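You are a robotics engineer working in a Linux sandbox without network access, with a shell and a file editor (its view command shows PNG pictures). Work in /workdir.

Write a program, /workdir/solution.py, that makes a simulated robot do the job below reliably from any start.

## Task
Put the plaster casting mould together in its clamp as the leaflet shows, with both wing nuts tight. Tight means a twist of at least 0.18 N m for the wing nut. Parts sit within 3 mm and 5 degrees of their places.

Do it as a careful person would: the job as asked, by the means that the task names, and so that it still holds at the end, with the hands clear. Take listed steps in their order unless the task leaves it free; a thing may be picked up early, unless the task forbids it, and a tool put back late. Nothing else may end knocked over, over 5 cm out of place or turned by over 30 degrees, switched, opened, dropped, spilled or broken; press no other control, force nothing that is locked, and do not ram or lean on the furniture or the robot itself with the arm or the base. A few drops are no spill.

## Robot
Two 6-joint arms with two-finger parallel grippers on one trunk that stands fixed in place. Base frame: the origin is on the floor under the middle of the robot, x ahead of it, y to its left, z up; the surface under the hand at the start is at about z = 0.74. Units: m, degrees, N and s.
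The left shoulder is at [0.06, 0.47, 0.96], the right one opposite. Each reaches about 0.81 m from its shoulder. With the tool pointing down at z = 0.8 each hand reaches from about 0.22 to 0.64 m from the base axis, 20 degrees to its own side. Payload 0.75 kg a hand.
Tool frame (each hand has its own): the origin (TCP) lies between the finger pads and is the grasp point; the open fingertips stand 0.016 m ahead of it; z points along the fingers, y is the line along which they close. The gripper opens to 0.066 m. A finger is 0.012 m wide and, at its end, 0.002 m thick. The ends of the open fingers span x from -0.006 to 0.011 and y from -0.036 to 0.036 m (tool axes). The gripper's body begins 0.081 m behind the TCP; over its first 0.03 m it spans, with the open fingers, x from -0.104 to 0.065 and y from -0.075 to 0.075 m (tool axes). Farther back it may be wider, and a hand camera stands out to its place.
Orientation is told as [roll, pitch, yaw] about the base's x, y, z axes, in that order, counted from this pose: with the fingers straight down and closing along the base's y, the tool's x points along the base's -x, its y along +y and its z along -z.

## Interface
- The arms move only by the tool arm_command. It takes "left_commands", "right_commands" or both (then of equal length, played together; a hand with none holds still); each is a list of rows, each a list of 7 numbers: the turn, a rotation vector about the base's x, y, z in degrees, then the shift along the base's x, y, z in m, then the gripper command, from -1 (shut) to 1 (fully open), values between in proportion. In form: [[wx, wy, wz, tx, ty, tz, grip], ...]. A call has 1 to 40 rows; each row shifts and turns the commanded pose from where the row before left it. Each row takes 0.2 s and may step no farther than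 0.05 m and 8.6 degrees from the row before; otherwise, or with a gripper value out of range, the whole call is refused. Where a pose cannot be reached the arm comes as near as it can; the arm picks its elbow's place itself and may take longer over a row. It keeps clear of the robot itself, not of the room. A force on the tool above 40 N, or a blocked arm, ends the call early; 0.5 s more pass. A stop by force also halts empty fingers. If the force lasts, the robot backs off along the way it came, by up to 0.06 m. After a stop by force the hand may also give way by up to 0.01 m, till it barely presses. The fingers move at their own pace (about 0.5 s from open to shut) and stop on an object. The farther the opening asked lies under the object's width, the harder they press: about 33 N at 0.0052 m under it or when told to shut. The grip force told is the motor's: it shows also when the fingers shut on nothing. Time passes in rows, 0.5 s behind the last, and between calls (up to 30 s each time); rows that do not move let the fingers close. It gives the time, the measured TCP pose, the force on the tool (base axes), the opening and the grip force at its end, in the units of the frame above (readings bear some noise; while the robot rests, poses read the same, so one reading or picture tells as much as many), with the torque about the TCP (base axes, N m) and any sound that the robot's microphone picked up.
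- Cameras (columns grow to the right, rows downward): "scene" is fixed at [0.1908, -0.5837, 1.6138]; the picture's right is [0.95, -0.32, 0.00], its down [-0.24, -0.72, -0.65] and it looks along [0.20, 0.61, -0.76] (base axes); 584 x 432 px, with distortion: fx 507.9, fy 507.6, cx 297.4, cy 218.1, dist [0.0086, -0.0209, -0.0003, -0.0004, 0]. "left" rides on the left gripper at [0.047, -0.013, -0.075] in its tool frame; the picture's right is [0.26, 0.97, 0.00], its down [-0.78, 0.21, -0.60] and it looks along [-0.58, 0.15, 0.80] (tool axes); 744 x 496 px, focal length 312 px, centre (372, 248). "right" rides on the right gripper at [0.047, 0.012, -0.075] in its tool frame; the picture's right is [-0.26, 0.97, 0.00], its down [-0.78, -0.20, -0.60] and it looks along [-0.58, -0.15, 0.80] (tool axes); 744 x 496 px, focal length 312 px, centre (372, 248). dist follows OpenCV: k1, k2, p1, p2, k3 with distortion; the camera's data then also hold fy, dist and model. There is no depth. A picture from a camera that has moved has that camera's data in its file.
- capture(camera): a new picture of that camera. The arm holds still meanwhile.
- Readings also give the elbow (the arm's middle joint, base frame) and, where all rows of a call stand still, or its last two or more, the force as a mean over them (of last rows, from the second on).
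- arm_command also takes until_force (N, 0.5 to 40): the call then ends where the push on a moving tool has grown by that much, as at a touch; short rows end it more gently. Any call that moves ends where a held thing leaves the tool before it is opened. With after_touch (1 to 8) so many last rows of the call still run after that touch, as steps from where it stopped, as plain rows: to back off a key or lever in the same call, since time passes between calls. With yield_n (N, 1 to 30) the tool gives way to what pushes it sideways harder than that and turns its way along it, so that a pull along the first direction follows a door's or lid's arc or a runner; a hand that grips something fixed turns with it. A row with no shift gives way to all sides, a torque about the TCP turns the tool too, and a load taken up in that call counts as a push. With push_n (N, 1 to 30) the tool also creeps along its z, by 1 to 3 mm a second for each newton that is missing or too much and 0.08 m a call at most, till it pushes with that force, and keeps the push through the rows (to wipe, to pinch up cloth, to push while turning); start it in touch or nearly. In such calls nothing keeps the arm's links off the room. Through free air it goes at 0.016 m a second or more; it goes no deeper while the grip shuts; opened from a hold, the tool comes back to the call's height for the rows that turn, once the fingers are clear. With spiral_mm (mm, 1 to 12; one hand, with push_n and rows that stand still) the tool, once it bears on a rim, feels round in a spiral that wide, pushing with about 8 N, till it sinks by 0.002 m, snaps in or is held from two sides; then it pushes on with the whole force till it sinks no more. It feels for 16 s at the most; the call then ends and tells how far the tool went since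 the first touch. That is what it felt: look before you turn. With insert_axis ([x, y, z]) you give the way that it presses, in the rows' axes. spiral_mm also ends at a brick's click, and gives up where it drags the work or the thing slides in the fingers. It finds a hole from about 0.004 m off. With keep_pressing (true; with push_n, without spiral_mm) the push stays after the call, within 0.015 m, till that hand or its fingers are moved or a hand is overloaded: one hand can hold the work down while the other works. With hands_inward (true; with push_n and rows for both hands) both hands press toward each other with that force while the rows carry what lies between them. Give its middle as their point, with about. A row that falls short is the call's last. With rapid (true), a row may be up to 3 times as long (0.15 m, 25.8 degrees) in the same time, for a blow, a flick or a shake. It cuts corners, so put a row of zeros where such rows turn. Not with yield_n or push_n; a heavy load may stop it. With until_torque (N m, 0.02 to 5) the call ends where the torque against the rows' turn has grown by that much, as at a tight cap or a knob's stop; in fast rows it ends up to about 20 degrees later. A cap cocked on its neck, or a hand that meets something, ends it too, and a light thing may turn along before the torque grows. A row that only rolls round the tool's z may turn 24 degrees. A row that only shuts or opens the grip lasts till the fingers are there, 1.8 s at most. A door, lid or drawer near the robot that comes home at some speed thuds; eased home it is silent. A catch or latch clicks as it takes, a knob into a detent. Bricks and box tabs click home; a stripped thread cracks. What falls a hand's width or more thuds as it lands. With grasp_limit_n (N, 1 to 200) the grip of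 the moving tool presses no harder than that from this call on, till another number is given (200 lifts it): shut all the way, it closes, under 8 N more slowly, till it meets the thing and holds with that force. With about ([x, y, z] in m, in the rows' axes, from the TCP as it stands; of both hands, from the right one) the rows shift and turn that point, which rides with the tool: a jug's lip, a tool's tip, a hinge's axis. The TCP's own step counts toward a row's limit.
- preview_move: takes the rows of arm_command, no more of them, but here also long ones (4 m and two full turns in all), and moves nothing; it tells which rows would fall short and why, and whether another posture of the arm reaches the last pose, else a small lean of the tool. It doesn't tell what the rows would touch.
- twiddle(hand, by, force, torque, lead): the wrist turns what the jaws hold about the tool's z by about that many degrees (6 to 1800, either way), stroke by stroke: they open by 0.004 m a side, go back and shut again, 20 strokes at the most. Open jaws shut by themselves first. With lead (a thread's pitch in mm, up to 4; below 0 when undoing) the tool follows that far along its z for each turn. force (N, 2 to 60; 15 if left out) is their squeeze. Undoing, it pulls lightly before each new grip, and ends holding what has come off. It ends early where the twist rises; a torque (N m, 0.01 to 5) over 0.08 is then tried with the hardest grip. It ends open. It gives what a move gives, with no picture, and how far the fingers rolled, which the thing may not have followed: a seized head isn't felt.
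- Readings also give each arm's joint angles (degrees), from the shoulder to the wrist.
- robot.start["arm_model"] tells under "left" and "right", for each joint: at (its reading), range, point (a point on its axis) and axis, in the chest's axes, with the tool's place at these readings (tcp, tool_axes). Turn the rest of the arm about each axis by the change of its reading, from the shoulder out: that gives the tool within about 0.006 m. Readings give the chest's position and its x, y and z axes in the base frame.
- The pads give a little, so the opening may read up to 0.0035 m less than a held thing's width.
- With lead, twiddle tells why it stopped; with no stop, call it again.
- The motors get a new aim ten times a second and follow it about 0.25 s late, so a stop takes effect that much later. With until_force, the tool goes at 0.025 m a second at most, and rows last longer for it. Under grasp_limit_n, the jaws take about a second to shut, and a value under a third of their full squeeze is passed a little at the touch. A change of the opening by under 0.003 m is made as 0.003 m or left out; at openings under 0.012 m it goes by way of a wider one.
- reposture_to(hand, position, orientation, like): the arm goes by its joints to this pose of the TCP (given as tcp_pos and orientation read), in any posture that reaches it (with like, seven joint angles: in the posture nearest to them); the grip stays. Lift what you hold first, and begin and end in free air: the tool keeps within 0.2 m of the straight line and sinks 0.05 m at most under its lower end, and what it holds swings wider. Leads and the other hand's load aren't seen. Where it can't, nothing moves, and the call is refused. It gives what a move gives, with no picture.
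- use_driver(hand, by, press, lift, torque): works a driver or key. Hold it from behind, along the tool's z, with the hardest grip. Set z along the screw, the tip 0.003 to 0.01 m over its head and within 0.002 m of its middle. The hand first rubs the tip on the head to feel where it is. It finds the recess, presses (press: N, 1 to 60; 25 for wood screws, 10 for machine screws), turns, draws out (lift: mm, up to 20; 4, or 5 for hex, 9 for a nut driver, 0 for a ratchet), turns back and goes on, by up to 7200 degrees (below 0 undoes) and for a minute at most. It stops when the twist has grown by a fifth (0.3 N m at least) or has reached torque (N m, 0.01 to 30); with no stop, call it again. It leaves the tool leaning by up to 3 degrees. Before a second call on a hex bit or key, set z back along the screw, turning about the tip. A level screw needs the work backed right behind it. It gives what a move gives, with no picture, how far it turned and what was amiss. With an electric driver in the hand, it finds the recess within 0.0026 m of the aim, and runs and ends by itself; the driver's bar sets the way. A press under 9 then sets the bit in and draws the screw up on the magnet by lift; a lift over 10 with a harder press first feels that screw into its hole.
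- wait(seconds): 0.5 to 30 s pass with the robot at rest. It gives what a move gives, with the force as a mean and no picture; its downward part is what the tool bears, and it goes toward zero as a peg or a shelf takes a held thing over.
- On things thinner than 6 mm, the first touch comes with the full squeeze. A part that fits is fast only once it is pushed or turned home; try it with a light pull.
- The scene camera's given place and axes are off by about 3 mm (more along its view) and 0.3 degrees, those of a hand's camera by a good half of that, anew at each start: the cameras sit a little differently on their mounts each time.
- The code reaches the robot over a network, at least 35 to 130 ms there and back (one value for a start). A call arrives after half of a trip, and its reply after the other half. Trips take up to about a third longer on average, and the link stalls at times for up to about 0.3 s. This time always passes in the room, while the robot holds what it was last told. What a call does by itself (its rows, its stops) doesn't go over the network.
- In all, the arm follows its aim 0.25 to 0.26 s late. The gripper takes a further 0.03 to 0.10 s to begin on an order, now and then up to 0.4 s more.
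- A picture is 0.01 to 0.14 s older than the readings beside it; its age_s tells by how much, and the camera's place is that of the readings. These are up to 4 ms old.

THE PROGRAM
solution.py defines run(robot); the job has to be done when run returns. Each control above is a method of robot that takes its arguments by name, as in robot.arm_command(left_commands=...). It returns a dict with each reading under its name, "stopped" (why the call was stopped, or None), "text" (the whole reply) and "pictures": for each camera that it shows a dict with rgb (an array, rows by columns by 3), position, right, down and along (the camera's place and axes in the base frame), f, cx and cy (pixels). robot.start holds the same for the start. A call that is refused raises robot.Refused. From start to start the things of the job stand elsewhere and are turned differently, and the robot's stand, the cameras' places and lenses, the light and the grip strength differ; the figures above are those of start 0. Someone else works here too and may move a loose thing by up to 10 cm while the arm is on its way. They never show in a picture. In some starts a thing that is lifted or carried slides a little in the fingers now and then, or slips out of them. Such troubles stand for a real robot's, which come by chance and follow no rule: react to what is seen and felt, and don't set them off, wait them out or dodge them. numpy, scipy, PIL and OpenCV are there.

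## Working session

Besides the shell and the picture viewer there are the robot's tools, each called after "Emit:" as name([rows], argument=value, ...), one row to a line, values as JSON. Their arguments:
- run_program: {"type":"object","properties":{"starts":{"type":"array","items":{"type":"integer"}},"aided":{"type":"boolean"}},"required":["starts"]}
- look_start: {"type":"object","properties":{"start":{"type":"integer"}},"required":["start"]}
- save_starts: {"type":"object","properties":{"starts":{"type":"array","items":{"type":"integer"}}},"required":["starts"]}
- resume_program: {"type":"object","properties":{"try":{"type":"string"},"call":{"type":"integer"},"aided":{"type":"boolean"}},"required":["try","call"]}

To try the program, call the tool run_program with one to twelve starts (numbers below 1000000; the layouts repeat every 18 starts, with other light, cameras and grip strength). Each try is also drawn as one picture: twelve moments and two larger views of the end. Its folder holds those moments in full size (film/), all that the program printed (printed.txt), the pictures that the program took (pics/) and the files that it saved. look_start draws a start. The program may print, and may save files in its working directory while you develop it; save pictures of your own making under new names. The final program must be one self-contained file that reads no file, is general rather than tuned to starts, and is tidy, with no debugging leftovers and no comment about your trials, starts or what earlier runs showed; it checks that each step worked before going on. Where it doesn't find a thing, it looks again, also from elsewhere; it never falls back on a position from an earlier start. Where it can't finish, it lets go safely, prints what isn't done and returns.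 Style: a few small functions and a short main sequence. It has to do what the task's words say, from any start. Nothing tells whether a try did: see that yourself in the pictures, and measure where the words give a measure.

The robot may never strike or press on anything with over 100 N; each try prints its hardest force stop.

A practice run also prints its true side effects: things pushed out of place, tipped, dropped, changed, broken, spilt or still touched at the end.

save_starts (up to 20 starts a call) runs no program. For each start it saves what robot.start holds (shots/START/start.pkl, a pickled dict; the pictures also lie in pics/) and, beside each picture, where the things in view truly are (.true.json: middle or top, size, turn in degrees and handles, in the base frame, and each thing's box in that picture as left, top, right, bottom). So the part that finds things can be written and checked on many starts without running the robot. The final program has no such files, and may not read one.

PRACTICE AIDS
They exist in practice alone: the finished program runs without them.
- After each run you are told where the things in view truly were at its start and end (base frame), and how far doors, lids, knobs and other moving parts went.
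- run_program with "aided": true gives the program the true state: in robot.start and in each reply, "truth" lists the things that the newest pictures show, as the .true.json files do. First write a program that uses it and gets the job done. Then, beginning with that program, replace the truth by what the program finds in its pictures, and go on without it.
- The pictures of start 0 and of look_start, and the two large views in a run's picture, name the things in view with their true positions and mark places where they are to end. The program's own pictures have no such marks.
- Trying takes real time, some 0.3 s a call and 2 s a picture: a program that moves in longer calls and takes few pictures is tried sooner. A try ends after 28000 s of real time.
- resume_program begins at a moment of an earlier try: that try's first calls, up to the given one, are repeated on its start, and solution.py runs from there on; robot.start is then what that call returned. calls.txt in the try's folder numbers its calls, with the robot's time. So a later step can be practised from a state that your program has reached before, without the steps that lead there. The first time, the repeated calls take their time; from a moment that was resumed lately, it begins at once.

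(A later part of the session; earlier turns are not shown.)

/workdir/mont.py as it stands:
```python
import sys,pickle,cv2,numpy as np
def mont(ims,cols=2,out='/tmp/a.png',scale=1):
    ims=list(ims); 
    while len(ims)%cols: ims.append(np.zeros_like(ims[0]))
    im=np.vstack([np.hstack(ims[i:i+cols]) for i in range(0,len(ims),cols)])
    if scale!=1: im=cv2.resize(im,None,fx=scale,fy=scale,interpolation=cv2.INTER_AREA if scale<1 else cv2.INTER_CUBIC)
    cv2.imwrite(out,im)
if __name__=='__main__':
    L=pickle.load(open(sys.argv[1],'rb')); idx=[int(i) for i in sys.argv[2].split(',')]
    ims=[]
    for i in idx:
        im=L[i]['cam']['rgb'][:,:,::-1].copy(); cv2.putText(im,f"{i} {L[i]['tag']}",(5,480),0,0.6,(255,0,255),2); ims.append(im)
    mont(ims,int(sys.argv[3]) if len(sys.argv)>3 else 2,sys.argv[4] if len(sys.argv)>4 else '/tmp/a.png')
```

```bash
cd /workdir; cat src/p6z_tipped.py src/p7_nuts.py src/p8_main.py; cat dev/tail.py dev/full.py dev/lg.sh dev/show.py dev/ev.py dev/ed.py
```

```text
# ---------------------------------------------------------------- parts that have tipped over

PRESS, HOVER = 7, 4
ANGLES = np.array(list(product(range(-30, 31, 10), range(2, 56, 10), (0, 180))))
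ATTITUDES = np.array([turn("x", lean) @ turn("y", -tilt) @ turn("z", flip) @ DOWN @ shift(*-TIP) for lean, tilt, flip in ANGLES])
Stroke = namedtuple("Stroke", "cost arm tool way", defaults=(np.inf, None, None, None))


def stroke(cell, side, point, heading, way):
    """The cheapest way to set the shut fingertips on a point and take them through pairs of a shift and a pace."""
    tools = shift(*point) @ turn("z", heading) @ ATTITUDES
    ends = [tools, shift(*way[-1][0]) @ tools]
    table = np.array([sum(take_costs(arm, T, np.eye(4)) for T in ends) / 2 for arm in cell.arms])
    table += np.square((ANGLES[:, :2] - [0, 12]) / 15).sum(1)
    for a, k in cheapest(table, lambda a, k: all(fits(cell, cell.arms[a], side, T[k], 0) for T in ends)):
        return Stroke(table[a, k], cell.arms[a], tools[k], way)
    return Stroke()


def raising_way(on_back):
    return [(0, -PRESS, 0.06), (6, -PRESS, 0.1), (46, -13, 1)]


def raising(cell, side, T):
    """The stroke that rolls a side, lying at T, over the edge of its sole till it stands."""
    on_back, ahead = T[2, 1] < 0, -unit(T[:3, 2] * [1, 1, 0])
    edge = shift(y=44.8 if on_back else 15.6)
    standing = T @ edge @ turn("x", 90 if on_back else -85) @ inv(edge)
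    if any(clearance(side.shape, standing, *obstacle) < 10 for obstacle in cell.obstacles(but=[side])):
        return Stroke()
    way = [(forth * ahead + [0, 0, rise], pace) for forth, rise, pace in raising_way(on_back)]
    return stroke(cell, side, carry(T, np.array([0, 22.6 if on_back else 44.8, 5])), bearing(-ahead), way)


def dragging(cell, side):
    """The stroke that draws a lying side to where it is clearly easier to raise, if any."""
    def hardship(move):
        far = min(norm(shoulder - point - move) for shoulder in SHOULDER.values())
        return min(raising(cell, side, shift(*move) @ T).cost, far / 10) + norm(move) / 100

    T, obstacles, options = side.pose(), cell.obstacles(but=[side]), []
    point = carry(T, np.array([0, 26.5 if T[2, 1] < 0 else 44.8, 35]))
    room = min(12, *(clearance(side.shape, T, *obstacle) - 1 for obstacle in obstacles))
    for direction in range(0, 360, 20):
        for distance in range(30, 300, 30):
            move = turn("z", direction)[:3, 0] * distance
            if (point + move)[0] < 320 or any(clearance(side.shape, shift(*move) @ T, *body) < room for body in obstacles):
                break
            options.append((hardship(move), move))
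    heading, now = bearing(point - SHOULDER[cell.nearest_arm(point).hand]), hardship(np.zeros(3))
    strokes = (stroke(cell, side, point, heading, [(move * share - [0, 0, PRESS], 0.06) for share in np.linspace(0, 1, 12)])
               for cost, move in sorted(options, key=lambda option: option[0]) if cost < now - 2)
    return next((s for s in strokes if s.arm), Stroke())


def raise_side(cell, side, attempt):
    """Stand a side up with the fingertips, as it is too big to grasp when it lies; or first drag it to a better place."""
    cell.margin = 3
    best = dragging(cell, side)
    best = best if best.arm else raising(cell, side, side.pose())
    if not best.arm:
        raise Trouble("a side has tipped over out of reach")
    arm, tool = best.arm, inv(side.pose()) @ best.tool
    arm.opening = 0
    with suppress(Trouble):
        if close_in(cell, arm, side, inv(side.pose()) @ shift(z=HOVER) @ best.tool):
            moves, paces = zip(*best.way)
            arm.follow([arm.aim(shift(*move) @ side.pose() @ tool) for move in moves], paces)
            side.put(shift(*moves[-1]) @ side.pose(), FIRM)
        arm.slide(arm.within_reach(shift(z=20) @ arm.tool.pose() @ shift(z=-BACK_OFF)))
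    arm.opening = WIDEST
    side.lose()
    cell.find([side])


def raise_nut(cell, nut):
    """Take a nut by its wing tips and turn it upright, or nearly so; or first lay it where that can be done."""
    cell.margin = 2
    spots = free_spots(cell, nut, seats(cell, next_step(cell, nut)))
    targets = [Target(spot.local @ shift(z=9.6 * abs(np.sin(np.radians(lean)))) @ turn("y", lean), spot.cost / 4 + abs(lean) / 10)
               for spot in spots for lean in range(-30, 31, 15)]
    poses = np.array([spot.local @ turn("z", flip) @ FALLEN["nut"][0] for spot in spots for flip in (0, 180)])
    turning = [g for g in grasps("lying nut") if g.firm and g.pose[2, 2] < -0.2]
    table = np.array([[take_costs(arm, poses, g.pose) + g.cost for g in turning] for arm in cell.arms])
    targets += [Target(poses[p], 15 + table[a, g, p]) for a, g, p in cheapest(
        table, lambda a, g, p: fits(cell, cell.arms[a], nut, poses[p] @ turning[g].pose, WIDEST), SHORTLIST)]
    move = best_move(cell, nut, targets)
    if not move.arm:
        raise Trouble("a wing nut has tipped over out of reach")
    carry_out(cell, move)


# ---------------------------------------------------------------- the wing nuts

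PITCH, PUSHING, PRISED, PASSING = 1.25, 22, 26, 52
PIVOT = np.array([[0, 0, TIP[2]]])
LAST_ROLL, BACKLASH = 165, 35
NEARLY_DOWN, SNUG, TIGHT = 1.5, 0.3, 0.5


class Spanner:
    """Turns a wing nut by pushing on its wings with both fingertips, which works with a tilted hand too."""

    def __init__(self, cell, nut):
        self.cell, self.nut = cell, nut
        for self.tilt, self.arm in product(range(4, 50, 3), cell.arms):
            if np.isfinite(strain(self.arm, self.pose(), self.pose(raised=True))):
                break
        else:
            raise Trouble(f"the {nut.seat.name} is out of reach")
        cell.park(but=self.arm)
        self.arm.opening = PASSING
        cell.travel(self.arm, self.pose(raised=True))
        self.look()

    def look(self):
        """See where the nut is; it may have turned by any angle."""
        view, nut = self.cell.look(self.arm), self.nut
        if (nut.score or 1) < 0.7:
            measure_from([view], nut, [nut.local() @ turn("z", a) for a in range(0, 180, 15)], PLAY["nut"])

    def pose(self, roll=0, raised=False):
        point = self.nut.pose()[:3, 3] + [0, 0, 6 + self.tilt / 12 + raised * (20 + 0.4 * self.tilt)]
        return (shift(*point) @ turn("z", bearing(point - SHOULDER[self.arm.hand])) @ turn("y", -self.tilt) @ DOWN
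                @ turn("z", roll) @ shift(*-PIVOT[0]))

    def roll(self):
        return SIGNS[self.arm.hand][5] * self.arm.linkage.q[5]

    def roll_to(self, roll, **options):
        goal = np.r_[self.arm.command[:5], SIGNS[self.arm.hand][5] * roll]
        self.arm.send(self.arm.rows(goal, 1), **options)

    def torque(self):
        return -self.arm.tool.pose()[:3, 2] @ self.arm.reply[self.arm.hand + "_torque"]

    def gap(self):
        """How high the nut stands above the bar."""
        return self.nut.local()[2, 3] - BAR_Z - BAR_HEIGHT

    def engage(self):
        """Set the fingertips between the wings; gives the roll at which they will meet them."""
        wings = bearing(inv(self.pose())[:3, :3] @ self.nut.pose()[:3, 1]) - 90
        first = (wings + 90 + LAST_ROLL - 5) % 180 - LAST_ROLL + 5
        self.roll_to(first)
        self.arm.settle(self.pose(first), PIVOT, 1.3)
        self.arm.grip(PUSHING)
        return first + BACKLASH

    def release(self, met):
        """Rise clear of the wings and see where the nut has got to."""
        turned = max(0, self.roll() - met)
        self.nut.put(self.nut.local() @ turn("z", -turned) @ shift(z=-PITCH * turned / 360), PLAY["nut"], self.cell.clamp)
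        self.arm.opening = PASSING
        self.arm.slide(self.pose(self.roll() - 8, raised=True))
        self.arm.synchronise()
        self.look()

    def run_down(self):
        """Spin the nut down till it almost touches the bar; any further, it would tip the bar."""
        for _ in range(24):
            if self.gap() < NEARLY_DOWN + 0.15:
                return
            met = self.engage()
            self.roll_to(min(LAST_ROLL, met + 360 * (self.gap() - NEARLY_DOWN) / PITCH), until_torque=SNUG)
            self.release(met)
        raise Trouble(f"the {self.nut.seat.name} does not run down its thread")

    def tighten(self, torque):
        """Turn in small steps till the nut holds out against a torque."""
        for _ in range(10):
            met, held = self.engage(), False
            for roll in np.arange(met - 5, LAST_ROLL, 10):
                self.roll_to(roll, until_torque=2 * TIGHT)
                stopped = self.arm.reply["stopped"] or ""
                held = self.torque() > torque or "torque" in stopped or self.arm.width > PRISED
                if held or stopped:
                    break
            self.release(met)
            if held and self.gap() < NEARLY_DOWN:
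                return
        raise Trouble(f"the {self.nut.seat.name} does not get tight")


def fasten(cell):
    """Run both nuts down, then tighten them in turn, so that the bar stays level."""
    left, right = (seated(cell, step) for step in STEPS[-2:])
    for nut in (left, right):
        Spanner(cell, nut).run_down()
    for nut, torque in ((right, SNUG), (left, TIGHT), (right, TIGHT), (left, TIGHT)):
        Spanner(cell, nut).tighten(torque)


# ---------------------------------------------------------------- the job

def withdraw(cell):
    """Put down whatever is held and take both hands out of the way."""
    for action in (set_down, Cell.park):
        try:
            action(cell)
        except Trouble as trouble:
            print(f"While withdrawing, {trouble}.")


def run(robot):
    cell = Cell(robot)
    try:
        cell.survey()
        fetch_early(cell)
        assemble(cell)
        fasten(cell)
        print("The mould is together and both wing nuts are tight.")
    except Trouble as trouble:
        missing = [step.name for step in undone(cell)]
        print(f"Stopped: {trouble}. Not done: {', '.join(missing + ['tightening'])}.")
    withdraw(cell)

# ======== development only
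import pickle, time, os, sys, traceback
np.set_printoptions(linewidth=200, suppress=True, precision=1)
DBG = dict(n=0, calls=0, cell=None, t0=time.time(), truth=None)
def frames_of(c): return c.things + [f for a in c.arms for f in (a.linkage, a.tool, a.fingers, a.camera)] + [c.scene]
def snapshot(c):
    F = frames_of(c); ix = lambda f: None if f is None else F.index(f)
    enc = lambda v: ('frame', ix(v)) if isinstance(v, Frame) else ('step', v.name) if isinstance(v, Step) else v
    keep = lambda o, skip: {k: enc(v) for k, v in vars(o).items() if k not in skip and k != 'failures'}
    return dict(mean=c.belief.mean.copy(), cov=c.belief.cov.copy(), frames=[keep(f, ('belief', 'shape')) for f in F],
                arms=[keep(a, ('robot', 'reply', 'view')) for a in c.arms])
def restore(c, s):
    F = frames_of(c); dec = lambda v: F[v[1]] if isinstance(v, tuple) and len(v) == 2 and isinstance(v[0], str) and v[0] == 'frame' else next(x for x in STEPS if v[1].startswith(x.name)) if isinstance(v, tuple) and len(v) == 2 and isinstance(v[0], str) and v[0] == 'step' else v
    c.belief.mean, c.belief.cov = s['mean'].copy(), s['cov'].copy()
    for o, d in list(zip(F, s['frames'])) + list(zip(c.arms, s['arms'])): vars(o).update({k: dec(v) for k, v in d.items()})
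    for a in c.arms: a.fingers.shape = fingers(round(a.width, 1))
def say(*a): print('[%d %.0fs]' % (DBG['calls'], DBG.get('time', 0)), *a, flush=True)
def mark(name):
    pickle.dump(snapshot(DBG['cell']), open('mark_%d.pkl' % DBG['calls'], 'wb')); say('MARK', name)
class Spy:
    def __init__(s, r): s.r, s.start, s.Refused = r, r.start, getattr(r, 'Refused', Exception)
    def __getattr__(s, name):
        def call(**k):
            DBG['calls'] += 1; out = getattr(s.r, name)(**k)
            if 'time_s' in out: DBG['time'] = out['time_s']
            if out.get('truth'): DBG['truth'] = out['truth']
            if name == 'capture': DBG['pic'] = out['pictures'][k['camera']]
            else:
                if out.get('stopped'): say('STOPPED', out['stopped'])
                for l in out['text'].split('\n'):
                    if any(w in l.lower() for w in ('sound', 'short', 'heard')): say('TEXT', l[:200])
            return out
        return call
_look = Cell.look
def look_dbg(self, arm=None, seek=()):
    before = snapshot(self); t = time.process_time()
    pre = arm and arm.camera.pose()
    view = _look(self, arm, seek); DBG['n'] += 1
    pickle.dump(dict(pic=DBG['pic'], before=before, after=snapshot(self), hand=arm and arm.hand, seek=list(seek), truth=DBG['truth']), open('look_%03d.pkl' % DBG['n'], 'wb'))
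    say('look', DBG['n'], arm.hand if arm else 'scene', ' '.join('%s%s' % (t.kind[:2], '?' if t.lost else '') + ('%.0f' % (t.score * 100) if t.score is not None else '') for t in self.things if t.score is not None or t.lost),
        '' if not arm else 'jump %s' % untwist(inv(pre) @ arm.camera.pose()), '%.1fs' % (time.process_time() - t))
    return view
Cell.look = look_dbg
def start_cell(robot, resume=None, calls=0):
    robot = Spy(robot); DBG['calls'] = calls
    if resume: robot.start = pickle.load(open('/workdir/shots/0/start.pkl', 'rb'))
    c = DBG['cell'] = Cell(robot)
    if resume:
        restore(c, pickle.load(open(resume, 'rb')))
        for a in c.arms: a.reply = robot.r.start
    return c
def trace(owner, name, show):
    f = owner[name] if isinstance(owner, dict) else getattr(owner, name)
    def g(*a, **k):
        c0 = DBG['calls']; t = time.process_time(); out = f(*a, **k)
        try: msg = show(out, DBG['calls'] - c0, time.process_time() - t, *a, **k)
        except Exception as e: msg = 'trace error %r' % e
        if msg: say(msg)
        return out
    if isinstance(owner, dict): owner[name] = g
    else: setattr(owner, name, g)
def gdesc(g): return 't%d s%d l%d w%d' % (g.tilt, g.slant, g.lean, g.width)
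G_ = globals()
trace(G_, 'plan', lambda m, n, t, *a: 'PLAN %s at %s %s %s cost %.1f %s margin %d %.1fs' % (m.thing.kind, m.thing.middle(), m.arm.hand, gdesc(m.grasp), m.cost, 'seat' if m.targets[0].step else 'SPOT', a[0].margin, t))
trace(G_, 'pick', lambda ok, n, t, c, m: 'PICK %s %s %s w %.1f' % (m.thing.kind, m.arm.hand, gdesc(m.grasp), m.arm.width) + (' in hand %s score %.2f' % (untwist(m.thing.local() @ m.grasp.pose), m.thing.score or -1)))
trace(Arm, 'settle', lambda o, n, t, a, goal, pts, tol: '  settle %d calls miss %s max %.1f q %s' % (n, (a.miss(goal, pts) / LEVEL).mean(0), norm(a.miss(goal, pts), axis=1).max(), a.linkage.q.round()))
def held(ok, n, t, c, a, watched=False, poses=()):
    th = a.load; T = DBG.get('target'); tr = [np.array(x['centre']) * 1000 - [0, 0, 740] - th.middle() for x in DBG['truth'] or [] if th.kind in x['name']]
    return '  held w %.1f sc %s %s' % (a.width, th.score, untwist(th.local() @ DOWN)) + (' off %s rot %s' % (offsets(th, T.pose()).mean(0), untwist(th.pose() @ inv(T.pose()))[3:]) if T else '') + (' err %s' % -min(tr, key=norm) if tr else '')
trace(G_, 'check_hold', held)
def truth_of(*names): return [(round(x['centre'][2] * 1000 - 740), x['yaw'], x['tilt']) for x in DBG['truth'] or [] if any(n in x['name'] for n in names)]
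trace(Spanner, '__init__', lambda o, n, t, s, c, nut: 'SPANNER %s %s tilt %d gap %.2f' % (nut.seat.name, s.arm.hand, s.tilt, s.gap()))
trace(Spanner, 'release', lambda o, n, t, s, met: 'REL met %.0f gap %.2f yaw %.0f %s' % (met, s.gap(), bearing(s.nut.local()[:, 0]) % 180, truth_of('nut', 'bar')))
trace(Spanner, 'roll_to', lambda o, n, t, s, *a, **k: s.arm.width < 40 and 'roll %.0f T %.2f w %.1f lag %s' % (s.roll(), s.torque(), s.arm.width, (s.arm.command - s.arm.linkage.q).round(1)))
_place = place
def place(cell, arm, target):
    DBG['target'] = target; th = arm.load; say('PLACE', th.kind, target.step.name if target.step else 'spot', untwist(target.local), 'cost %.1f' % target.cost); _place(cell, arm, target)
    if arm.load: say('RETARGET'); return
    say('PLACED', th.kind, 'off', untwist(inv(target.pose()) @ th.pose()), 'score %.2f' % (th.score or -1), 'UNSEATED' * bool(target.step and not th.seat)); mark('placed'); DBG['target'] = None
_run = run
trace(Cell, '__init__', lambda o, n, t, c, r: DBG.update(cell=c))
trace(Cell, 'survey', lambda o, n, t, c: mark('surveyed'))
trace(Spanner, 'run_down', lambda o, n, t, s: mark('down'))
def run(robot):
    try: _run(Spy(robot))
    except Exception: print(traceback.format_exc())
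    mark('end'); say('real %.0f cpu %.0f' % (time.time() - DBG['t0'], time.process_time()))
_run2 = run
def run(robot):
    _run2(robot); print(' ' * 2500)
#!/bin/bash
# lg.sh RUN.START from to [exclude regex]
d=$(printf '/workdir/runs/%03d_start%s' ${1%.*} ${1#*.})
awk -F'[][ ]' -v a=$2 -v b=$3 '/^\[/{n=$2} n>=a && n<=b' $d/printed.txt | sed 's/sc \(0...\)[0-9]*/sc \1/; s/  */ /g; s/jump.*//; s/\[ /[/g; s/ le[0-9][0-9]*//; s/^\[\([0-9]*\) [0-9]*s\]/\1/' | cut -c1-170 | grep -vE "${4:-MARK}"
from lib import *
# show.py run n,n,n [cols] [zoom x0 y0 x1 y1] [raw]
a=sys.argv[1:]; raw='raw' in a; a=[x for x in a if x!='raw']; ims=[]
for n in a[1].split(','):
    r,n=n.split(':') if ':' in n else (a[0],n)
    c,arm,v,d=load(r,int(n)); z=int(a[3]) if len(a)>3 else 1
    im=cv2.resize(np.ascontiguousarray(v.rgb[:,:,::-1]).astype(np.uint8),None,fx=z,fy=z,interpolation=cv2.INTER_CUBIC) if raw else draw(v,z)
    im=cv2.copyMakeBorder(im,0,496*z-im.shape[0],0,744*z-im.shape[1],0)
    if len(a)>4: x0,y0,x1,y1=[int(k)*z for k in a[4:8]]; im=im[y0:y1,x0:x1].copy()
    cv2.putText(im,'%s:%s'%(r,n),(5,im.shape[0]-8),0,0.7,(255,0,255),2); ims.append(im)
mont(ims,int(a[2]) if len(a)>2 else 2)
import sys,glob,re
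# compact events per run: ev.py RUN[.START]
r=sys.argv[1].split('.')
for d in sorted(glob.glob('/workdir/runs/%03d_start%s'%(int(r[0]),r[1] if len(r)>1 else '*'))):
    try: L=open(d+'/printed.txt').read().split('\n')
    except OSError: continue
    out=[]; hs=[]; rel=0; last=''
    for l in L:
        m=re.match(r'\[(\d+) (\d+)s\] +(.*)',l)
        if not m:
            if l.strip(): out.append('\n  !! '+l.strip()[:150]+'\n ')
            continue
        t=re.sub(r'\s+',' ',m[3]).replace('[ ','[').replace(' ]',']')
        if t.startswith('look'): last=t.split()[1]
        elif t.startswith('PICK'): p=t.split(); hs=[]; out.append('| %s#%s %s %s %s'%(m[1],last,p[1],p[2][0],'/'.join(x for x in p[3:7] if x not in('s0','l0'))))
        elif t.startswith('held'):
            o=re.search(r'off \[(.*?)\]',t)
            if o: hs.append('%.0f'%float(o[1].split()[2]))
        elif t.startswith('PLACED'): out.append('(%s)%s'%(','.join(hs[2:]),' UNSEATED'*('UNSEATED' in t))); hs=[]
        elif t.startswith('PLACE'): out.append('*' if 'spot' in t else ''); hs=[]
        elif t.startswith('STOPPED') and 'left the tool' not in t: out.append('[%s STOP %s]'%(m[1],re.sub(r'STOPPED stopped in row \d+ |; the comm.*|the |\(.*?\)','',t)[:60]))
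        elif t.startswith('TEXT'): out.append('[%s %s]'%(m[1],t[5:70]))
        elif t.startswith('SPANNER'): p=t.split(); out.append('| %s %s-nut %s t%s g%s:'%(m[1],p[1][0],p[4][0],p[6],p[8]))
        elif t.startswith('REL'): out.append(t.split()[4][:-1])
        elif t.startswith('MARK surv'): out.append('survey %s'%m[1])
        elif t.startswith('real'): out.append(t)
    print('==',d.split('/')[-1],' '.join(x for x in out if x))
def sub(p,*pairs):
    p='/workdir/'+p; s=open(p).read()
    for a,b in pairs:
        assert s.count(a)==1,(p,a,s.count(a)); s=s.replace(a,b)
    open(p,'w').write(s)
def cut(p,a,b,new):
    p='/workdir/'+p; s=open(p).read(); i=s.index(a); j=s.index(b,i) if b else len(s); open(p,'w').write(s[:i]+new+s[j:])
```

```bash
cd /workdir/dev; python ev.py 44.66 | fold -w 220 | head -30; ./lg.sh 44.66 0 110 'settle|MARK'
```

```text
== 044_start66 survey 31 | 43#16 foot r t-35/w42 (4,4,4,13,5,4,6,14,7,0) | 110#45 side r t-10/w16 
  !! Trying again, since the side has slipped out of the hand.
  | 172#69 side r t10/w16 (0) | 201#80 side r t25/l5/w16 * () | 220#86 side r t25/l5/w16 * () | 241#92 side r t25/l5/w16 * () | 259#98 side r t25/l5/w16 * () | 277#104 side r t25/l5/w16 * () | 296#110 side r t25/l5/w16 *
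 () | 314#116 side r t25/l5/w16 * () | 332#122 side r t25/l5/w16 * () | 352#128 side r t25/l5/w16 * () | 371#134 side r t25/l5/w16 * () | 390#140 side r t25/l5/w16 * () | 408#146 side r t25/l5/w16 * () | 427#152 side r t
25/l5/w16 * () | 447#158 side r t25/l5/w16 * () 
  !! Trying again, since the side has slipped out of the hand.
  [478 STOP : force on tool passed its limit at 40 N ] 
  !! Trying again, since the fingers did not get a good hold of the side.
  | 491#171 side r t10/l15/w16 * 
  !! Trying again, since the side has slipped out of the hand.
  
  !! Trying again, since the fingers did not get a good hold of the side.
  
  !! Stopped: the left side could not be put in place. Not done: left side, right side, front side, collar, bar, left wing nut, right wing nut, tightening.
  real 1907 cpu 630
5 look 1 scene cl85 fo? co? ba89 si100 si97 si97 si96 nu81 nu? 27.3s
7 look 2 left cl92 fo? co? ba98 si98 si98 si100 nu?0 nu? 
9 look 3 left cl94 fo? co? ba74 si94 si100 nu88 nu? 
11 look 4 left cl91 fo? co? si98 si96 si99 nu81 nu? 
14 look 5 right cl91 fo96 co? ba93 si99 si95 nu?8 nu? 
16 look 6 right cl88 fo100 co84 ba92 nu? nu? 
18 look 7 right cl90 ba90 si100 si89 nu? nu? 
20 look 8 scene cl90 fo71 co?13 ba89 si100 si97 si97 si96 nu77 nu? 5.3s
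22 look 9 right co? si99 si98 si94 nu80 
24 look 10 right cl85 co? ba91 si100 si96 si100 si99 nu90 nu87 
26 look 11 right cl87 co? si100 
28 look 12 right cl83 co? si98 
31 look 13 left cl91 fo100 co100 ba96 si96 si96 nu90 
31 PLAN foot at [384.6 136.9 14.5] right t-35 s0 l0 w42 cost 2.8 seat margin 5 0.6s
35 look 14 right fo95 co71 ba99 
38 look 15 right fo95 co78 ba90 
43 look 16 right fo80 co83 ba67 
43 held w 41.3 sc 0.74 [18.2 -0. 29.7 27.7 26.5 87.1] err [-8.7 1.8 0.4]
43 PICK foot right t-35 s0 l0 w42 w 41.3 in hand [2.2 0.4 0.3 0.7 -0.4 -0.2] score 0.74
43 PLACE foot foot [0. 0. 18. -0. -0. -90.] cost 0.0
47 look 17 right cl80 fo72 
48 look 18 left cl81 fo58 si97 si95 si74 nu77 nu57 
48 held w 41.3 sc 0.70 [18.2 -0.1 29.7 27.8 26.5 86.8] off [0.8 -0.1 26.1] rot [0.7 -0.5 0.1] err [-8.6 1.9 0.6]
50 look 19 right cl82 fo68 
51 look 20 left cl76 fo51 si98 si98 si81 nu77 nu73 
51 held w 41.3 sc 0.67 [18.2 -0. 30. 27.8 26.4 86.9] off [-0.1 -1.3 13.8] rot [0.1 0.1 -0.2] err [-8.4 1.9 0.3]
54 look 21 right cl67 fo73 
55 look 22 left cl83 fo84 si100 si100 nu85 nu74 
55 held w 41.3 sc 0.83 [18.1 0.1 29.8 27.6 26.2 87. ] off [-1. 1.8 4.3] rot [-0. -0. 0.6] err [-8.4 2.1 -0.2]
57 look 23 right cl69 fo73 
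58 look 24 left cl83 fo81 si98 si96 nu80 nu86 
58 held w 41.3 sc 0.80 [18.2 0. 29.8 27.7 26.4 86.9] off [1.7 2.4 4.1] rot [0.1 -0.3 0.1] err [-8.8 1.7 -0.4]
61 look 25 right cl73 fo80 
62 look 26 left cl80 fo87 si98 si97 nu79 
62 held w 41.3 sc 0.86 [18.1 0. 29.9 27.4 26.3 86.9] off [-1.8 -1.2 3.7] rot [-0.8 0.6 0.1] err [-8.1 1.3 0.2]
64 look 27 right cl74 fo62 
65 look 28 left cl78 fo48 si100 si98 nu75 
65 held w 41.3 sc 0.61 [18.1 0.1 29.8 27.5 26.3 86.9] off [-0.5 1.6 13. ] rot [-0.3 0.2 0.1] err [-7.9 2. -0.5]
70 look 29 right cl68 fo74 
71 look 30 left cl81 fo66 si100 si97 nu76 
71 held w 41.3 sc 0.75 [18.2 0. 29.8 27.6 26.2 87.1] off [-0.5 -1.3 4.7] rot [-0.2 -0.2 -0.1] err [-9.1 2. 0.2]
73 look 31 right cl69 fo76 
74 look 32 left cl85 fo82 si100 si99 nu73 
74 held w 41.3 sc 0.82 [18.1 0. 29.9 27.3 26. 87.1] off [1.3 2.1 3.7] rot [0.3 -0.5 0.1] err [-8.3 1.3 0.2]
77 look 33 right cl72 fo79 
78 look 34 left cl78 fo52 si98 si99 nu73 
78 held w 41.3 sc 0.79 [17.7 0. 30.2 26.1 25. 87.3] off [-1.9 -3. 6.1] rot [-0.3 -1.2 0. ] err [-8.8 2.3 -0.4]
82 look 35 right cl79 fo60 
83 look 36 left cl78 fo48 si100 si99 nu77 
83 held w 41.3 sc 0.59 [17.7 0.1 30.2 26.1 25.1 87.3] off [1.3 0.1 13.6] rot [0.1 0. -0.2] err [-8.2 1.4 0.1]
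90 look 37 right cl70 fo76 
91 look 38 left cl75 fo54 si100 si100 nu72 
91 held w 41.3 sc 0.76 [17.7 0.1 30.2 26.2 25. 87.4] off [0.2 2. 6.9] rot [0.3 -0.3 -0.2] err [-8.4 2.1 0.4]
93 look 39 right cl61 fo78 
94 look 40 left cl88 fo84 si100 si100 nu71 
94 held w 41.3 sc 0.84 [17.7 0. 30.1 26.2 24.8 87.6] off [0.6 0.6 0.2] rot [-0. -0.2 -0.2] err [-9. 1.8 -0.3]
97 look 41 right cl78 fo94 
98 look 42 left cl87 fo96 si92 si98 si97 nu72 
98 PLACED foot off [-0.6 0.1 0. 0. 0. 0. ] score 0.96 
98 PLAN side at [500.7 -276.6 35. ] right t-10 s0 l0 w16 cost 1.0 seat margin 5 0.5s
102 look 43 right si?32 si90 si99 
105 look 44 right si? si81 si96 
110 look 45 right si?63 si83 si92 
110 held w 15.6 sc 0.92 [14.8 34.6 72.1 -16.9 3.7 -179. ] err [-9. 0.3 1.7]
110 PICK side right t-10 s0 l0 w16 w 15.6 in hand [1. 0.5 1.7 2.4 0.8 -0.1] score 0.92
110 PLACE side back side [0. 0. 14. 0. 0. -90.] cost 0.0
```

```bash
cd /workdir/dev; cat lib.py; cat t7.py; ls ../runs/044_start66 | head -20; ls ../runs/044_start66/film
```

```text
import sys,os,glob,pickle,json,time
os.environ.setdefault('OMP_NUM_THREADS','1'); os.environ.setdefault('OPENBLAS_NUM_THREADS','1')
for f in sorted(glob.glob('/workdir/src/p*.py')): exec(compile(open(f).read(),f,'exec'))
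np.set_printoptions(linewidth=200,suppress=True,precision=2)
sys.path.insert(0,'/workdir')
from mont import mont
def draw(view,z=1,things=None):
    im=cv2.resize(np.ascontiguousarray(view.rgb[:,:,::-1]).astype(np.uint8),None,fx=z,fy=z,interpolation=cv2.INTER_CUBIC)
    for t in things or view.known():
        o=Outline(view,t,2000); off,sure=o.match(1.5)
        for p,a,b in zip(o.pixels,off,sure): cv2.circle(im,tuple(((p+.5)*z-.5).round().astype(int)),1 if z>1 else 0,(255,0,0) if abs(a)<1.5 and b>.15 else (0,0,255),-1)
    return im
def truths(s):
    out={}
    for f in sorted(glob.glob(f'/workdir/shots/{s}/pics/*.true.json')):
        for x in json.load(open(f))['things']: out[(x['name'],tuple(x['centre']))]=x
    return [(x['name'].split()[-1],x['centre'][0]*1000,x['centre'][1]*1000,x['yaw']) for x in out.values()]
exec(compile(open('/workdir/dev/tail.py').read(),'tail.py','exec'))
if not os.environ.get("LOUD"): say=lambda *a:0
def rundir(r):
    r=str(r).split('.'); return glob.glob('/workdir/runs/%03d_start%s'%(int(r[0]),r[1] if len(r)>1 else '*'))[0]
class Replay:
    Refused=KeyError
    def __init__(s): s.start=pickle.load(open('/workdir/shots/0/start.pkl','rb')); s.pic=None
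    def capture(s,camera): return {'pictures':{camera:s.pic}}
def load(r,n,when='after'):
    d=pickle.load(open(rundir(r)+'/look_%03d.pkl'%n,'rb')); R=Replay(); R.pic=d['pic']; c=Cell(R); restore(c,d[when])
    arm={a.hand:a for a in c.arms}.get(d['hand'])
    v=View(d['pic'],arm.camera if arm else c.scene,c.things+([a.fingers for a in c.arms] if arm else []))
    return c,arm,v,d
from lib import *
import os
OFF={'side':180,'bar':90,'nut':90}
if not os.path.exists('/tmp/fixed.pkl'):
    out={}
    for s in range(18):
        st=pickle.load(open(f'/workdir/shots/{s}/start.pkl','rb')); pic=st['pictures']['scene']; B=Belief()
        cam=Frame(B).put(camera_pose(pic),loose(3,.3)); things=[Thing(B,k) for k in ('clamp','leaflet')]; v=View(pic,cam,things)
        for t in things: search(v,[t])
        out[s]=[None if t.anchor is None else t.pose() for t in things]
    pickle.dump(out,open('/tmp/fixed.pkl','wb'))
FIX=pickle.load(open('/tmp/fixed.pkl','rb'))
def virtual(s):
    c=Cell(Replay())
    for t,T in zip(c.things,FIX[s]):
        if T is not None: t.put(T,FIRM); t.lost=False
    for k,x,y,a in truths(s):
        t=next(t for t in c.things if t.kind==k and t.lost); t.put(shift(x,y)@turn('z',a+OFF.get(k,0))@shift(*-t.shape.centre[:2]),FIRM); t.lost=False
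    return c
FIX[15][0]=shift(535,100); FIX[1][0]=shift(580,50)
def desc(g): return 't%d'%abs(g.tilt)+('/s%d'%g.slant if g.slant else '')+('/l%d'%g.lean if g.lean else '')+('/hub' if g.width in (18,10) else '')+('/hi' if g.at[2,3]>57.9 and g.cost-(g.tilt/30)**2-abs(g.slant)/4-abs(g.lean)/3>1 else '')
if __name__=='__main__':
  say=lambda *a:0
  for s in map(int,sys.argv[1:]):
    c=virtual(s); C=c.clamp.pose(); out=[]; t0=time.time()
    def carry_out(c,m):
        end=best_target(c,m.arm,m.thing,m.grasp.pose,m.grasp.width,m.targets)[1]; out.append('EARLY %s %s %.0f %s'%(m.thing.kind,m.arm.hand[0],m.cost,desc(m.grasp))); m.thing.put(end.pose(),FIRM)
    import lib; lib.carry_out=carry_out; fetch_early(c)
    for step in STEPS:
        for k in range(3):
            cand=[t for t in c.things if t.kind==step.kind and not t.seat]; places=seats(c,step)
            try: m=plan(c,cand,places)
            except Trouble: t=cand[0]; out.append(t.kind.upper()+'-FAIL'+str(t.middle().round())); t.put(step.pose,FIRM,places[0].base).seat=step; break
            t=m.thing; end=best_target(c,m.arm,t,m.grasp.pose,m.grasp.width,m.targets)[1]
            out.append('%s%s %s %.0f %s'%(t.kind[0],'' if end.step else '*',m.arm.hand[0],m.cost,desc(m.grasp))+(' L%d'%(2*end.cost) if end.step and end.cost else '')+(' M%d'%c.margin if c.margin<5 else ''))
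            if end.step: t.put(step.pose,FIRM,end.base).seat=step; break
            t.put(end.pose(),FIRM)
    print(s,C[:2,3].round(),' | '.join(out),'%.0fs'%(time.time()-t0),flush=True)
calls.txt
film
film.png
look_001.pkl
look_002.pkl
look_003.pkl
look_004.pkl
look_005.pkl
look_006.pkl
look_007.pkl
look_008.pkl
look_009.pkl
look_010.pkl
look_011.pkl
look_012.pkl
look_013.pkl
look_014.pkl
look_015.pkl
look_016.pkl
look_017.pkl
00_0s.png
01_63s.png
02_87s.png
03_133s.png
04_214s.png
05_293s.png
06_370s.png
07_550s.png
08_780s.png
09_1032s.png
10_1117s.png
11_1242s.png
```

```bash
cd /workdir/dev; python show.py 44.66 1,7,13,41 2; ./lg.sh 44.66 110 245 'settle|MARK'
```

```text
110 look 45 right si?63 si83 si92 
110 held w 15.6 sc 0.92 [14.8 34.6 72.1 -16.9 3.7 -179. ] err [-9. 0.3 1.7]
110 PICK side right t-10 s0 l0 w16 w 15.6 in hand [1. 0.5 1.7 2.4 0.8 -0.1] score 0.92
110 PLACE side back side [0. 0. 14. 0. 0. -90.] cost 0.0
112 STOPPED stopped in row 7 (right hand): the held thing left the tool; the commanded pose is now the measured one
Trying again, since the side has slipped out of the hand.
115 look 46 scene cl77 fo96 co?18 ba88 si100 si92 si96 si? nu78 nu67 15.0s
117 look 47 right cl66 fo34 co? ba78 si98 si? nu89 
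120 look 48 left co98 si? 
123 look 49 right cl72 fo83 si92 si? 
126 look 50 left si? 
128 look 51 left si? 
131 look 52 right co91 si98 si85 si99 si? nu76 nu90 
133 look 53 right cl69 co94 si99 si100 si? nu97 
135 look 54 right cl84 fo99 ba96 si100 si? 
137 look 55 right cl59 fo96 si75 si73 si? nu65 
139 look 56 right si100 si? 
142 look 57 left cl74 fo74 co100 ba96 si95 si?5 nu71 
144 look 58 left cl74 fo95 ba94 si?4 
146 look 59 left co99 ba95 si? nu93 
148 look 60 left ba94 si? 
150 look 61 left ba87 si? 
152 look 62 left si? 
155 look 63 right cl69 fo100 co78 ba52 si98 si? 
158 look 64 left si? 
160 look 65 left si? 
163 look 66 right cl59 fo49 si98 si99 si100 nu84 
163 PLAN side at [392.8 -265.4 35. ] right t10 s0 l0 w16 cost 1.4 seat margin 5 0.8s
166 look 67 right cl73 fo89 si90 si100 nu93 
168 look 68 right cl67 si79 si100 nu91 
172 look 69 right cl77 si82 si88 nu94 
172 held w 16.1 sc 0.88 [-6.8 -36.2 68.9 -0.4 -10.3 0.1] off [-137.7 -188. -10.8] rot [-0.6 0.3 -141. ] err [-9.3 -0.2 0.2]
172 PICK side right t10 s0 l0 w16 w 16.1 in hand [-0.5 0.4 -0.4 -0.4 -0.3 0.1] score 0.88
172 PLACE side back side [0. 0. 14. 0. 0. -90.] cost 0.0
177 look 70 right cl80 fo55 si65 
178 look 71 left cl59 fo77 si100 si90 nu76 
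178 held w 16.1 sc 0.90 [-7.3 -36.2 69.1 -0.4 -10.7 0.1] off [0.5 -9. 23.2] rot [-0.1 0.2 0.3] err [-8.5 0.8 0.2]
181 look 72 right cl68 fo55 si67 
182 look 73 left cl64 fo80 si100 si92 nu73 
182 held w 16.1 sc 0.92 [-7.2 -36.2 69.1 -0.4 -10.6 0.2] off [-2.1 -3.3 12.6] rot [0.1 -0.3 -0. ] err [-8.5 0.3 -0.4]
185 look 74 right cl71 fo51 si63 
186 look 75 left cl64 fo79 si100 si79 nu67 
186 held w 16.1 sc 0.78 [-6.9 -36.1 69.3 -0.5 -10.4 0.2] off [0.1 1.1 0.4] rot [-0.3 0. -0.1] err [-9.1 -0.2 0.4]
189 look 76 right cl81 fo82 co?0 si79 
190 look 77 left cl63 fo79 co? si89 si100 si90 nu76 
190 PLACED side off [-0.2 -1. 0. 0. -0. 0.1] score 0.90 
190 PLAN side at [320.7 -180.7 35. ] right t25 s0 l5 w16 cost 8.1 seat margin 3 14.2s
194 look 78 right cl82 co? si100 nu?7 
196 look 79 right co? si100 nu? 
201 look 80 right co? si85 nu? 
201 held w 15.6 sc 0.84 [-21. -41. 67.1 4.5 -23.9 -0.9] err [-9.9 -0.3 1.4]
201 PICK side right t25 s0 l5 w16 w 15.6 in hand [-0.2 0.5 -0.9 0. 1.2 -2. ] score 0.85
201 PLACE side spot [346.1 -165.1 0. 0. 0. 60. ] cost 6.1
203 look 81 right co? si46 nu97 
203 held w 15.1 sc 0.78 [-16.4 -41.9 64. 6.7 -19.9 -0.8] off [-1.6 -2.9 19.8] rot [-4.7 0.4 0.1] err [-8.4 -0.1 4.7]
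206 look 82 right co? si68 nu96 
206 held w 15.1 sc 0.68 [-15.6 -41.2 64.6 5.9 -19.5 -0.6] off [-2.8 -0.4 8.8] rot [-0.2 0.8 -0.1] err [-8.3 -1.2 4.8]
211 look 83 right cl91 fo81 co? si97 nu92 
211 PLACED side off [2. 5.9 -0. -0. 0. -1.4] score 0.97 
211 PLAN side at [316.3 -144.7 35. ] right t25 s0 l5 w16 cost 7.9 seat margin 3 14.0s
213 look 84 right cl86 fo81 co? si100 nu93 
216 look 85 right cl71 co? si100 nu94 
220 look 86 right co? si72 nu95 
220 held w 15.1 sc 0.71 [-19.3 -39.4 68.6 3.3 -22.1 -0.8] err [-8.6 -0.4 1.8]
220 PICK side right t25 s0 l5 w16 w 15.1 in hand [-0.7 0.5 -0.8 -1.2 3. -2.1] score 0.72
220 PLACE side spot [485. -380.2 0. 0. 0. 0. ] cost 6.1
223 look 87 right co? si100 si74 nu92 
223 held w 15.1 sc 0.70 [-23. -38.2 70.9 1.4 -24.4 -1.4] off [2.3 1.6 11.5] rot [2.1 -2.2 0. ] err [-9. -1.7 -0.5]
225 look 88 right co? si70 nu81 
225 held w 15.1 sc 0.70 [-23.4 -38. 70.9 1.2 -24.8 -1.5] off [-1.9 0.5 6.5] rot [0.6 -0.2 0.7] err [-9. -1.9 -1.5]
230 look 89 right co? si100 si98 nu86 
230 PLACED side off [2.4 0.3 -0. -0. 0. 0.1] score 0.98 
230 PLAN side at [487.4 -349.7 35. ] right t25 s0 l5 w16 cost 7.9 seat margin 3 13.0s
232 look 90 right co? si100 si100 nu77 
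235 look 91 right co? si100 si100 nu79 
241 look 92 right co? si100 si77 nu83 
241 held w 15.1 sc 0.72 [-23. -37.9 71.5 1. -24.4 -1.1] err [-9.8 -1.6 -1.4]
241 PICK side right t25 s0 l5 w16 w 15.1 in hand [-1.2 -0.8 1.4 -3.3 0.6 -2.9] score 0.72
241 PLACE side spot [485. -380.2 0. 0. 0. 0. ] cost 6.1
243 look 93 right co? si100 si67 nu88 
243 held w 15.1 sc 0.67 [-23.6 -37.7 71.4 0.9 -24.9 -1.2] off [2.9 0.7 17.2] rot [0.4 -0.9 -0.3] err [-9.7 -1.6 -1.8]
245 look 94 right co? si100 si70 nu87 
245 held w 15.1 sc 0.69 [-23.7 -37.6 71.3 0.8 -25.1 -1.2] off [0.4 -0.1 12.7] rot [-0. -0.5 -0.2] err [-9.8 -1.1 -2.3]
```

View /tmp/a.png

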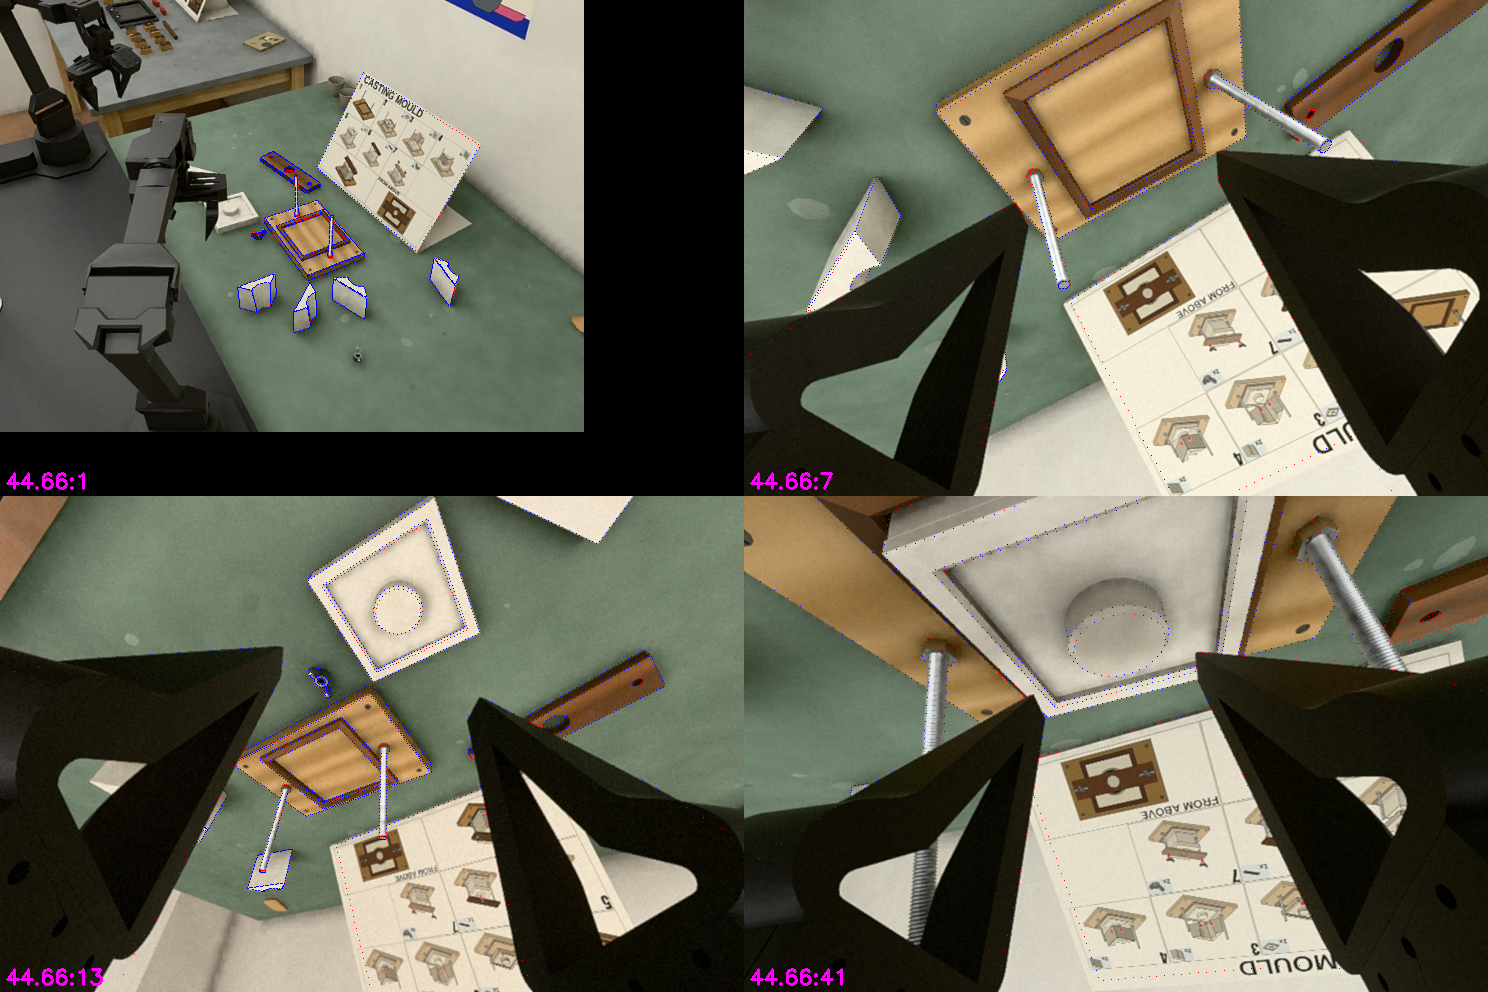

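```bash
cd /workdir/dev; ls -t e*.py; cat e17.py; for f in e10.py e11.py e12.py e13.py e14.py e15.py e16.py e18.py; do echo "--- $f"; head -c 500 $f; done
```

```text
e20.py
e19.py
e18.py
e17.py
e16.py
e15.py
e14.py
e13.py
e12.py
e11.py
ev.py
e10.py
e9.py
ed.py
e8.py
e7.py
e6.py
e5.py
e4.py
e3.py
e2.py
e1.py
def tr_side(th):
    m=th.middle(); x=min([x for x in DBG['truth'] if 'side' in x['name']],key=lambda x:norm(np.array(x['centre'][:2])*1000-m[:2]))
    return (np.array(x['centre'])*1000-[0,0,740]).round().tolist(), x['yaw'], x['tilt']
def knock(c,th,rs,forward):
    spots=[Target(shift(x,y)@turn('z',yaw)@shift(*-th.shape.centre[:2]),rs.uniform(0,6)) for x in (370,420,470,520,570) for y in (-330,-260,-200,-140,-80) for yaw in range(0,360,30)]
    obs=c.obstacles(but=[th]); s_=-1 if forward else 1
    spots=[s for s in spots if all(clearance(th.shape,s.local@shift(0,s_*y,0),*b)>=15 for b in obs for y in (-30,0,45,90))]
    for k in range(5):
        m=best_move(c,th,[spots[i] for i in rs.permutation(len(spots))[:2]])
        if m.cost<40: carry_out(c,m); break
    if th.lost or tipped(th.pose()): return
    P=th.pose(); y0,y1=(62,2) if forward else (12,52); a=c.arms[1]
    tool=lambda y,z,o: P@shift(0,y,z)@turn('z',90+o[0])@turn('x',o[1])@turn('y',o[2])@DOWN@shift(*-TIP)
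    o=min(product((0,180),range(-30,31,10),range(-30,31,10)),key=lambda o:sum(strain(a,tool(y,62,o),tool(y,100,o)) for y in (y0,y1))+abs(o[1])+abs(o[2]))
    c.park(but=a); a.opening=0.; c.travel(a,tool(y0,100,o)); a.slide(tool(y0,62,o),tool(y1,64 if not forward else 58,o),tool(y1,120,o)); a.grip(66)
    th.lose(); c.find([th])
def arc(angles,depth,pace,H=22.5,u=9):
    return [((H-depth)*np.sin(np.radians(t))+u*(1-np.cos(np.radians(t))),(H-depth)*np.cos(np.radians(t))+u*np.sin(np.radians(t))-H,pace) for t in angles]
P_=[(0,-7,0.06),(0,-7,1)]
WAYS={'flick2':P_+[(6,-7,0.1),(46,-13,1)],
      'flick3':P_+[(12,-6,0.1),(48,-15,1)],
      'arc110':P_+arc((20,40,60,80,105),7,0.1),
      'ridge':P_+arc((20,40,60,80),7,0.1,29)}
_raising=raising; FORCE=[False]
def raising(c,s,T):
    r=_raising(c,s,T); return r._replace(cost=r.cost+5*(FORCE[0] and norm((T-s.pose())[:3,3])<70))
trace(G_,'dragging',lambda s,n,t,*a:s.arm and 'DRAG %s cost %.1f'%(s.way[-1][0],s.cost))
def run(robot):
    c=start_cell(robot,'/workdir/runs/027_start22/mark_161.pkl',161)
    for a in c.arms:
        a.read(robot.start); a.command=a.linkage.q; a.in_step=False
    a=c.arms[1]
    th=min([t for t in c.things if t.kind=='side'],key=lambda t:norm(t.middle()[:2]-[364,-143])); th.fell=True
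    a.grip(66); a.slide(shift(z=40)@a.tool.pose()); a.synchronise()
    rs=np.random.default_rng(2); k=0; n=0
    for i in range(30):
        try:
            if th.lost: break
            if not tipped(th.pose()): n+=1; knock(c,th,rs,n%6==1)
            if th.lost or not tipped(th.pose()): continue
            back=th.pose()[2,1]<0; name=['flick2','flick3','arc110'][k%3] if back else 'ridge'
            G_['raising_way']=lambda b:WAYS[name]
            FORCE[0]=i%7==3; c.margin=3; drag=dragging(c,th).arm; k+=bool(back and not drag); b=raising(c,th,th.pose())
            m0=th.middle(); t0=tr_side(th); raise_side(c,th)
            say('RESULT','drag' if drag else name,'cost %.1f'%b.cost,m0,t0,'->',None if th.lost else (tr_side(th),th.middle(),'tipped' if tipped(th.pose()) else 'UP',th.pose()[2,1].round(1)))
        except Exception: print(traceback.format_exc()); break
    mark('end')
--- e10.py
def run(robot):
    c=start_cell(robot,'/workdir/runs/017_start0/mark_379.pkl',379)
    c.arms[1].in_step=False
    fasten(c); c.park(); mark('end')
--- e11.py
def run(robot):
    c=start_cell(robot,'/workdir/runs/025_start22/mark_125.pkl',138)
    for a in c.arms:
        a.read(robot.start); a.command=a.linkage.q; a.in_step=False
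    print(robot.start['text'])
    a=c.arms[1]
    c.look(a); c.look()
    for t in c.things:
        if t.kind=='side' and not t.seat and norm(t.middle()[:2]-[388,-89])<20: t.anchor=None; t.lost=True
    a.opening=WIDEST
    for roll,tilt in ((0,0),(70,15),(-70,15)):
        c.look_at(a,np.array([356,-145,0]),220,roll,tilt)--- e12.py
def run(robot):
    c=start_cell(robot,'/workdir/runs/026_start22/mark_147.pkl',147)
    for a in c.arms:
        a.read(robot.start); a.command=a.linkage.q; a.in_step=False
    a=c.arms[1]
    th=[t for t in c.things if t.kind=='side' and t.lost][0]
    view=c.capture(a)
    rest=shift(z=44.8)@turn('x',-90)@shift(z=-35)
    measure_from([view],th,[shift(356,-145)@turn('z',y)@rest for y in (1,91,181,271)],loose(2,2))
    say('fit',th.score,untwist(th.pose()@inv(rest))); th.lost=False
    P=th.po--- e13.py
def run(robot):
    c=start_cell(robot,'/workdir/runs/027_start22/mark_161.pkl',161)
    for a in c.arms:
        a.read(robot.start); a.command=a.linkage.q; a.in_step=False
    a=c.arms[1]
    th=min([t for t in c.things if t.kind=='side'],key=lambda t:norm(t.middle()[:2]-[364,-143]))
    P=th.pose(); say(untwist(P))
    def tool(P,theta,depth,tilt=30):
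        heel=shift(0,44.8,0)
        point=carry(P@heel@turn('x',theta)@inv(heel),np.array([0,44.8-8,70-depth]))
        R=P@turn('x',90)@turn(--- e14.py
def run(robot):
    c=start_cell(robot,'/workdir/runs/027_start22/mark_161.pkl',161)
    for a in c.arms:
        a.read(robot.start); a.command=a.linkage.q; a.in_step=False
    a=c.arms[1]
    th=min([t for t in c.things if t.kind=='side'],key=lambda t:norm(t.middle()[:2]-[364,-143]))
    P=th.pose()
    A,B=np.array([0,22.5,8.]),np.array([0,37,73.])
    y=unit(B-A); z=np.array([0,y[2],-y[1]])
    def frame(s):
        G=np.eye(4); G[:3,1]=s*y; G[:3,2]=z; G[:3,0]=np.cross(s*y,z); G[:3,3]=(A+B)/--- e15.py
def run(robot):
    c=start_cell(robot,'/workdir/runs/027_start22/mark_161.pkl',161)
    for a in c.arms:
        a.read(robot.start); a.command=a.linkage.q; a.in_step=False
    a=c.arms[1]
    th=min([t for t in c.things if t.kind=='side'],key=lambda t:norm(t.middle()[:2]-[364,-143])); th.fell=True
    a.grip(66); a.slide(shift(z=40)@a.tool.pose()); a.synchronise()
    heel=shift(0,44.8,0)
    for u0,depth in ((5,8),(4,14),(3,5)):
        def tool(P,theta,press,flip):
            Q=P@heel@turn(--- e16.py
def tr_side(th):
    m=th.middle(); x=min([x for x in DBG['truth'] if 'side' in x['name']],key=lambda x:norm(np.array(x['centre'][:2])*1000-m[:2]))
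    return (np.array(x['centre'])*1000-[0,0,740]).round(), x['yaw'], x['tilt']
def attempt(c,th,mode,u0,depth,pace):
    P=th.pose(); back=P[2,1]<0
    pivot=shift(0,44.8 if back else 15.56,0); contact=np.array([0,22+u0*9/70 if back else 44.8,u0])
    def tool(P,fwd,up,o):
        flip,tilt,lean=o
        return shift(*carry(P,contact))@turn('z',bear--- e18.py
def tr_side(th):
    m=th.middle(); x=min([x for x in DBG['truth'] if 'side' in x['name']],key=lambda x:norm(np.array(x['centre'][:2])*1000-m[:2]))
    return (np.array(x['centre'])*1000-[0,0,740]).round().tolist(), x['yaw'], x['tilt']
def topple(c,th):
    P=th.pose(); y0,y1=12,52; a=c.arms[1]
    tool=lambda y,z,o: P@shift(0,y,z)@turn('z',90+o[0])@turn('x',o[1])@turn('y',o[2])@DOWN@shift(*-TIP)
    o=min(product((0,180),range(-30,31,10),range(-30,31,10)),key=lambda o:sum(strain(a,tool(y,62,o),
```

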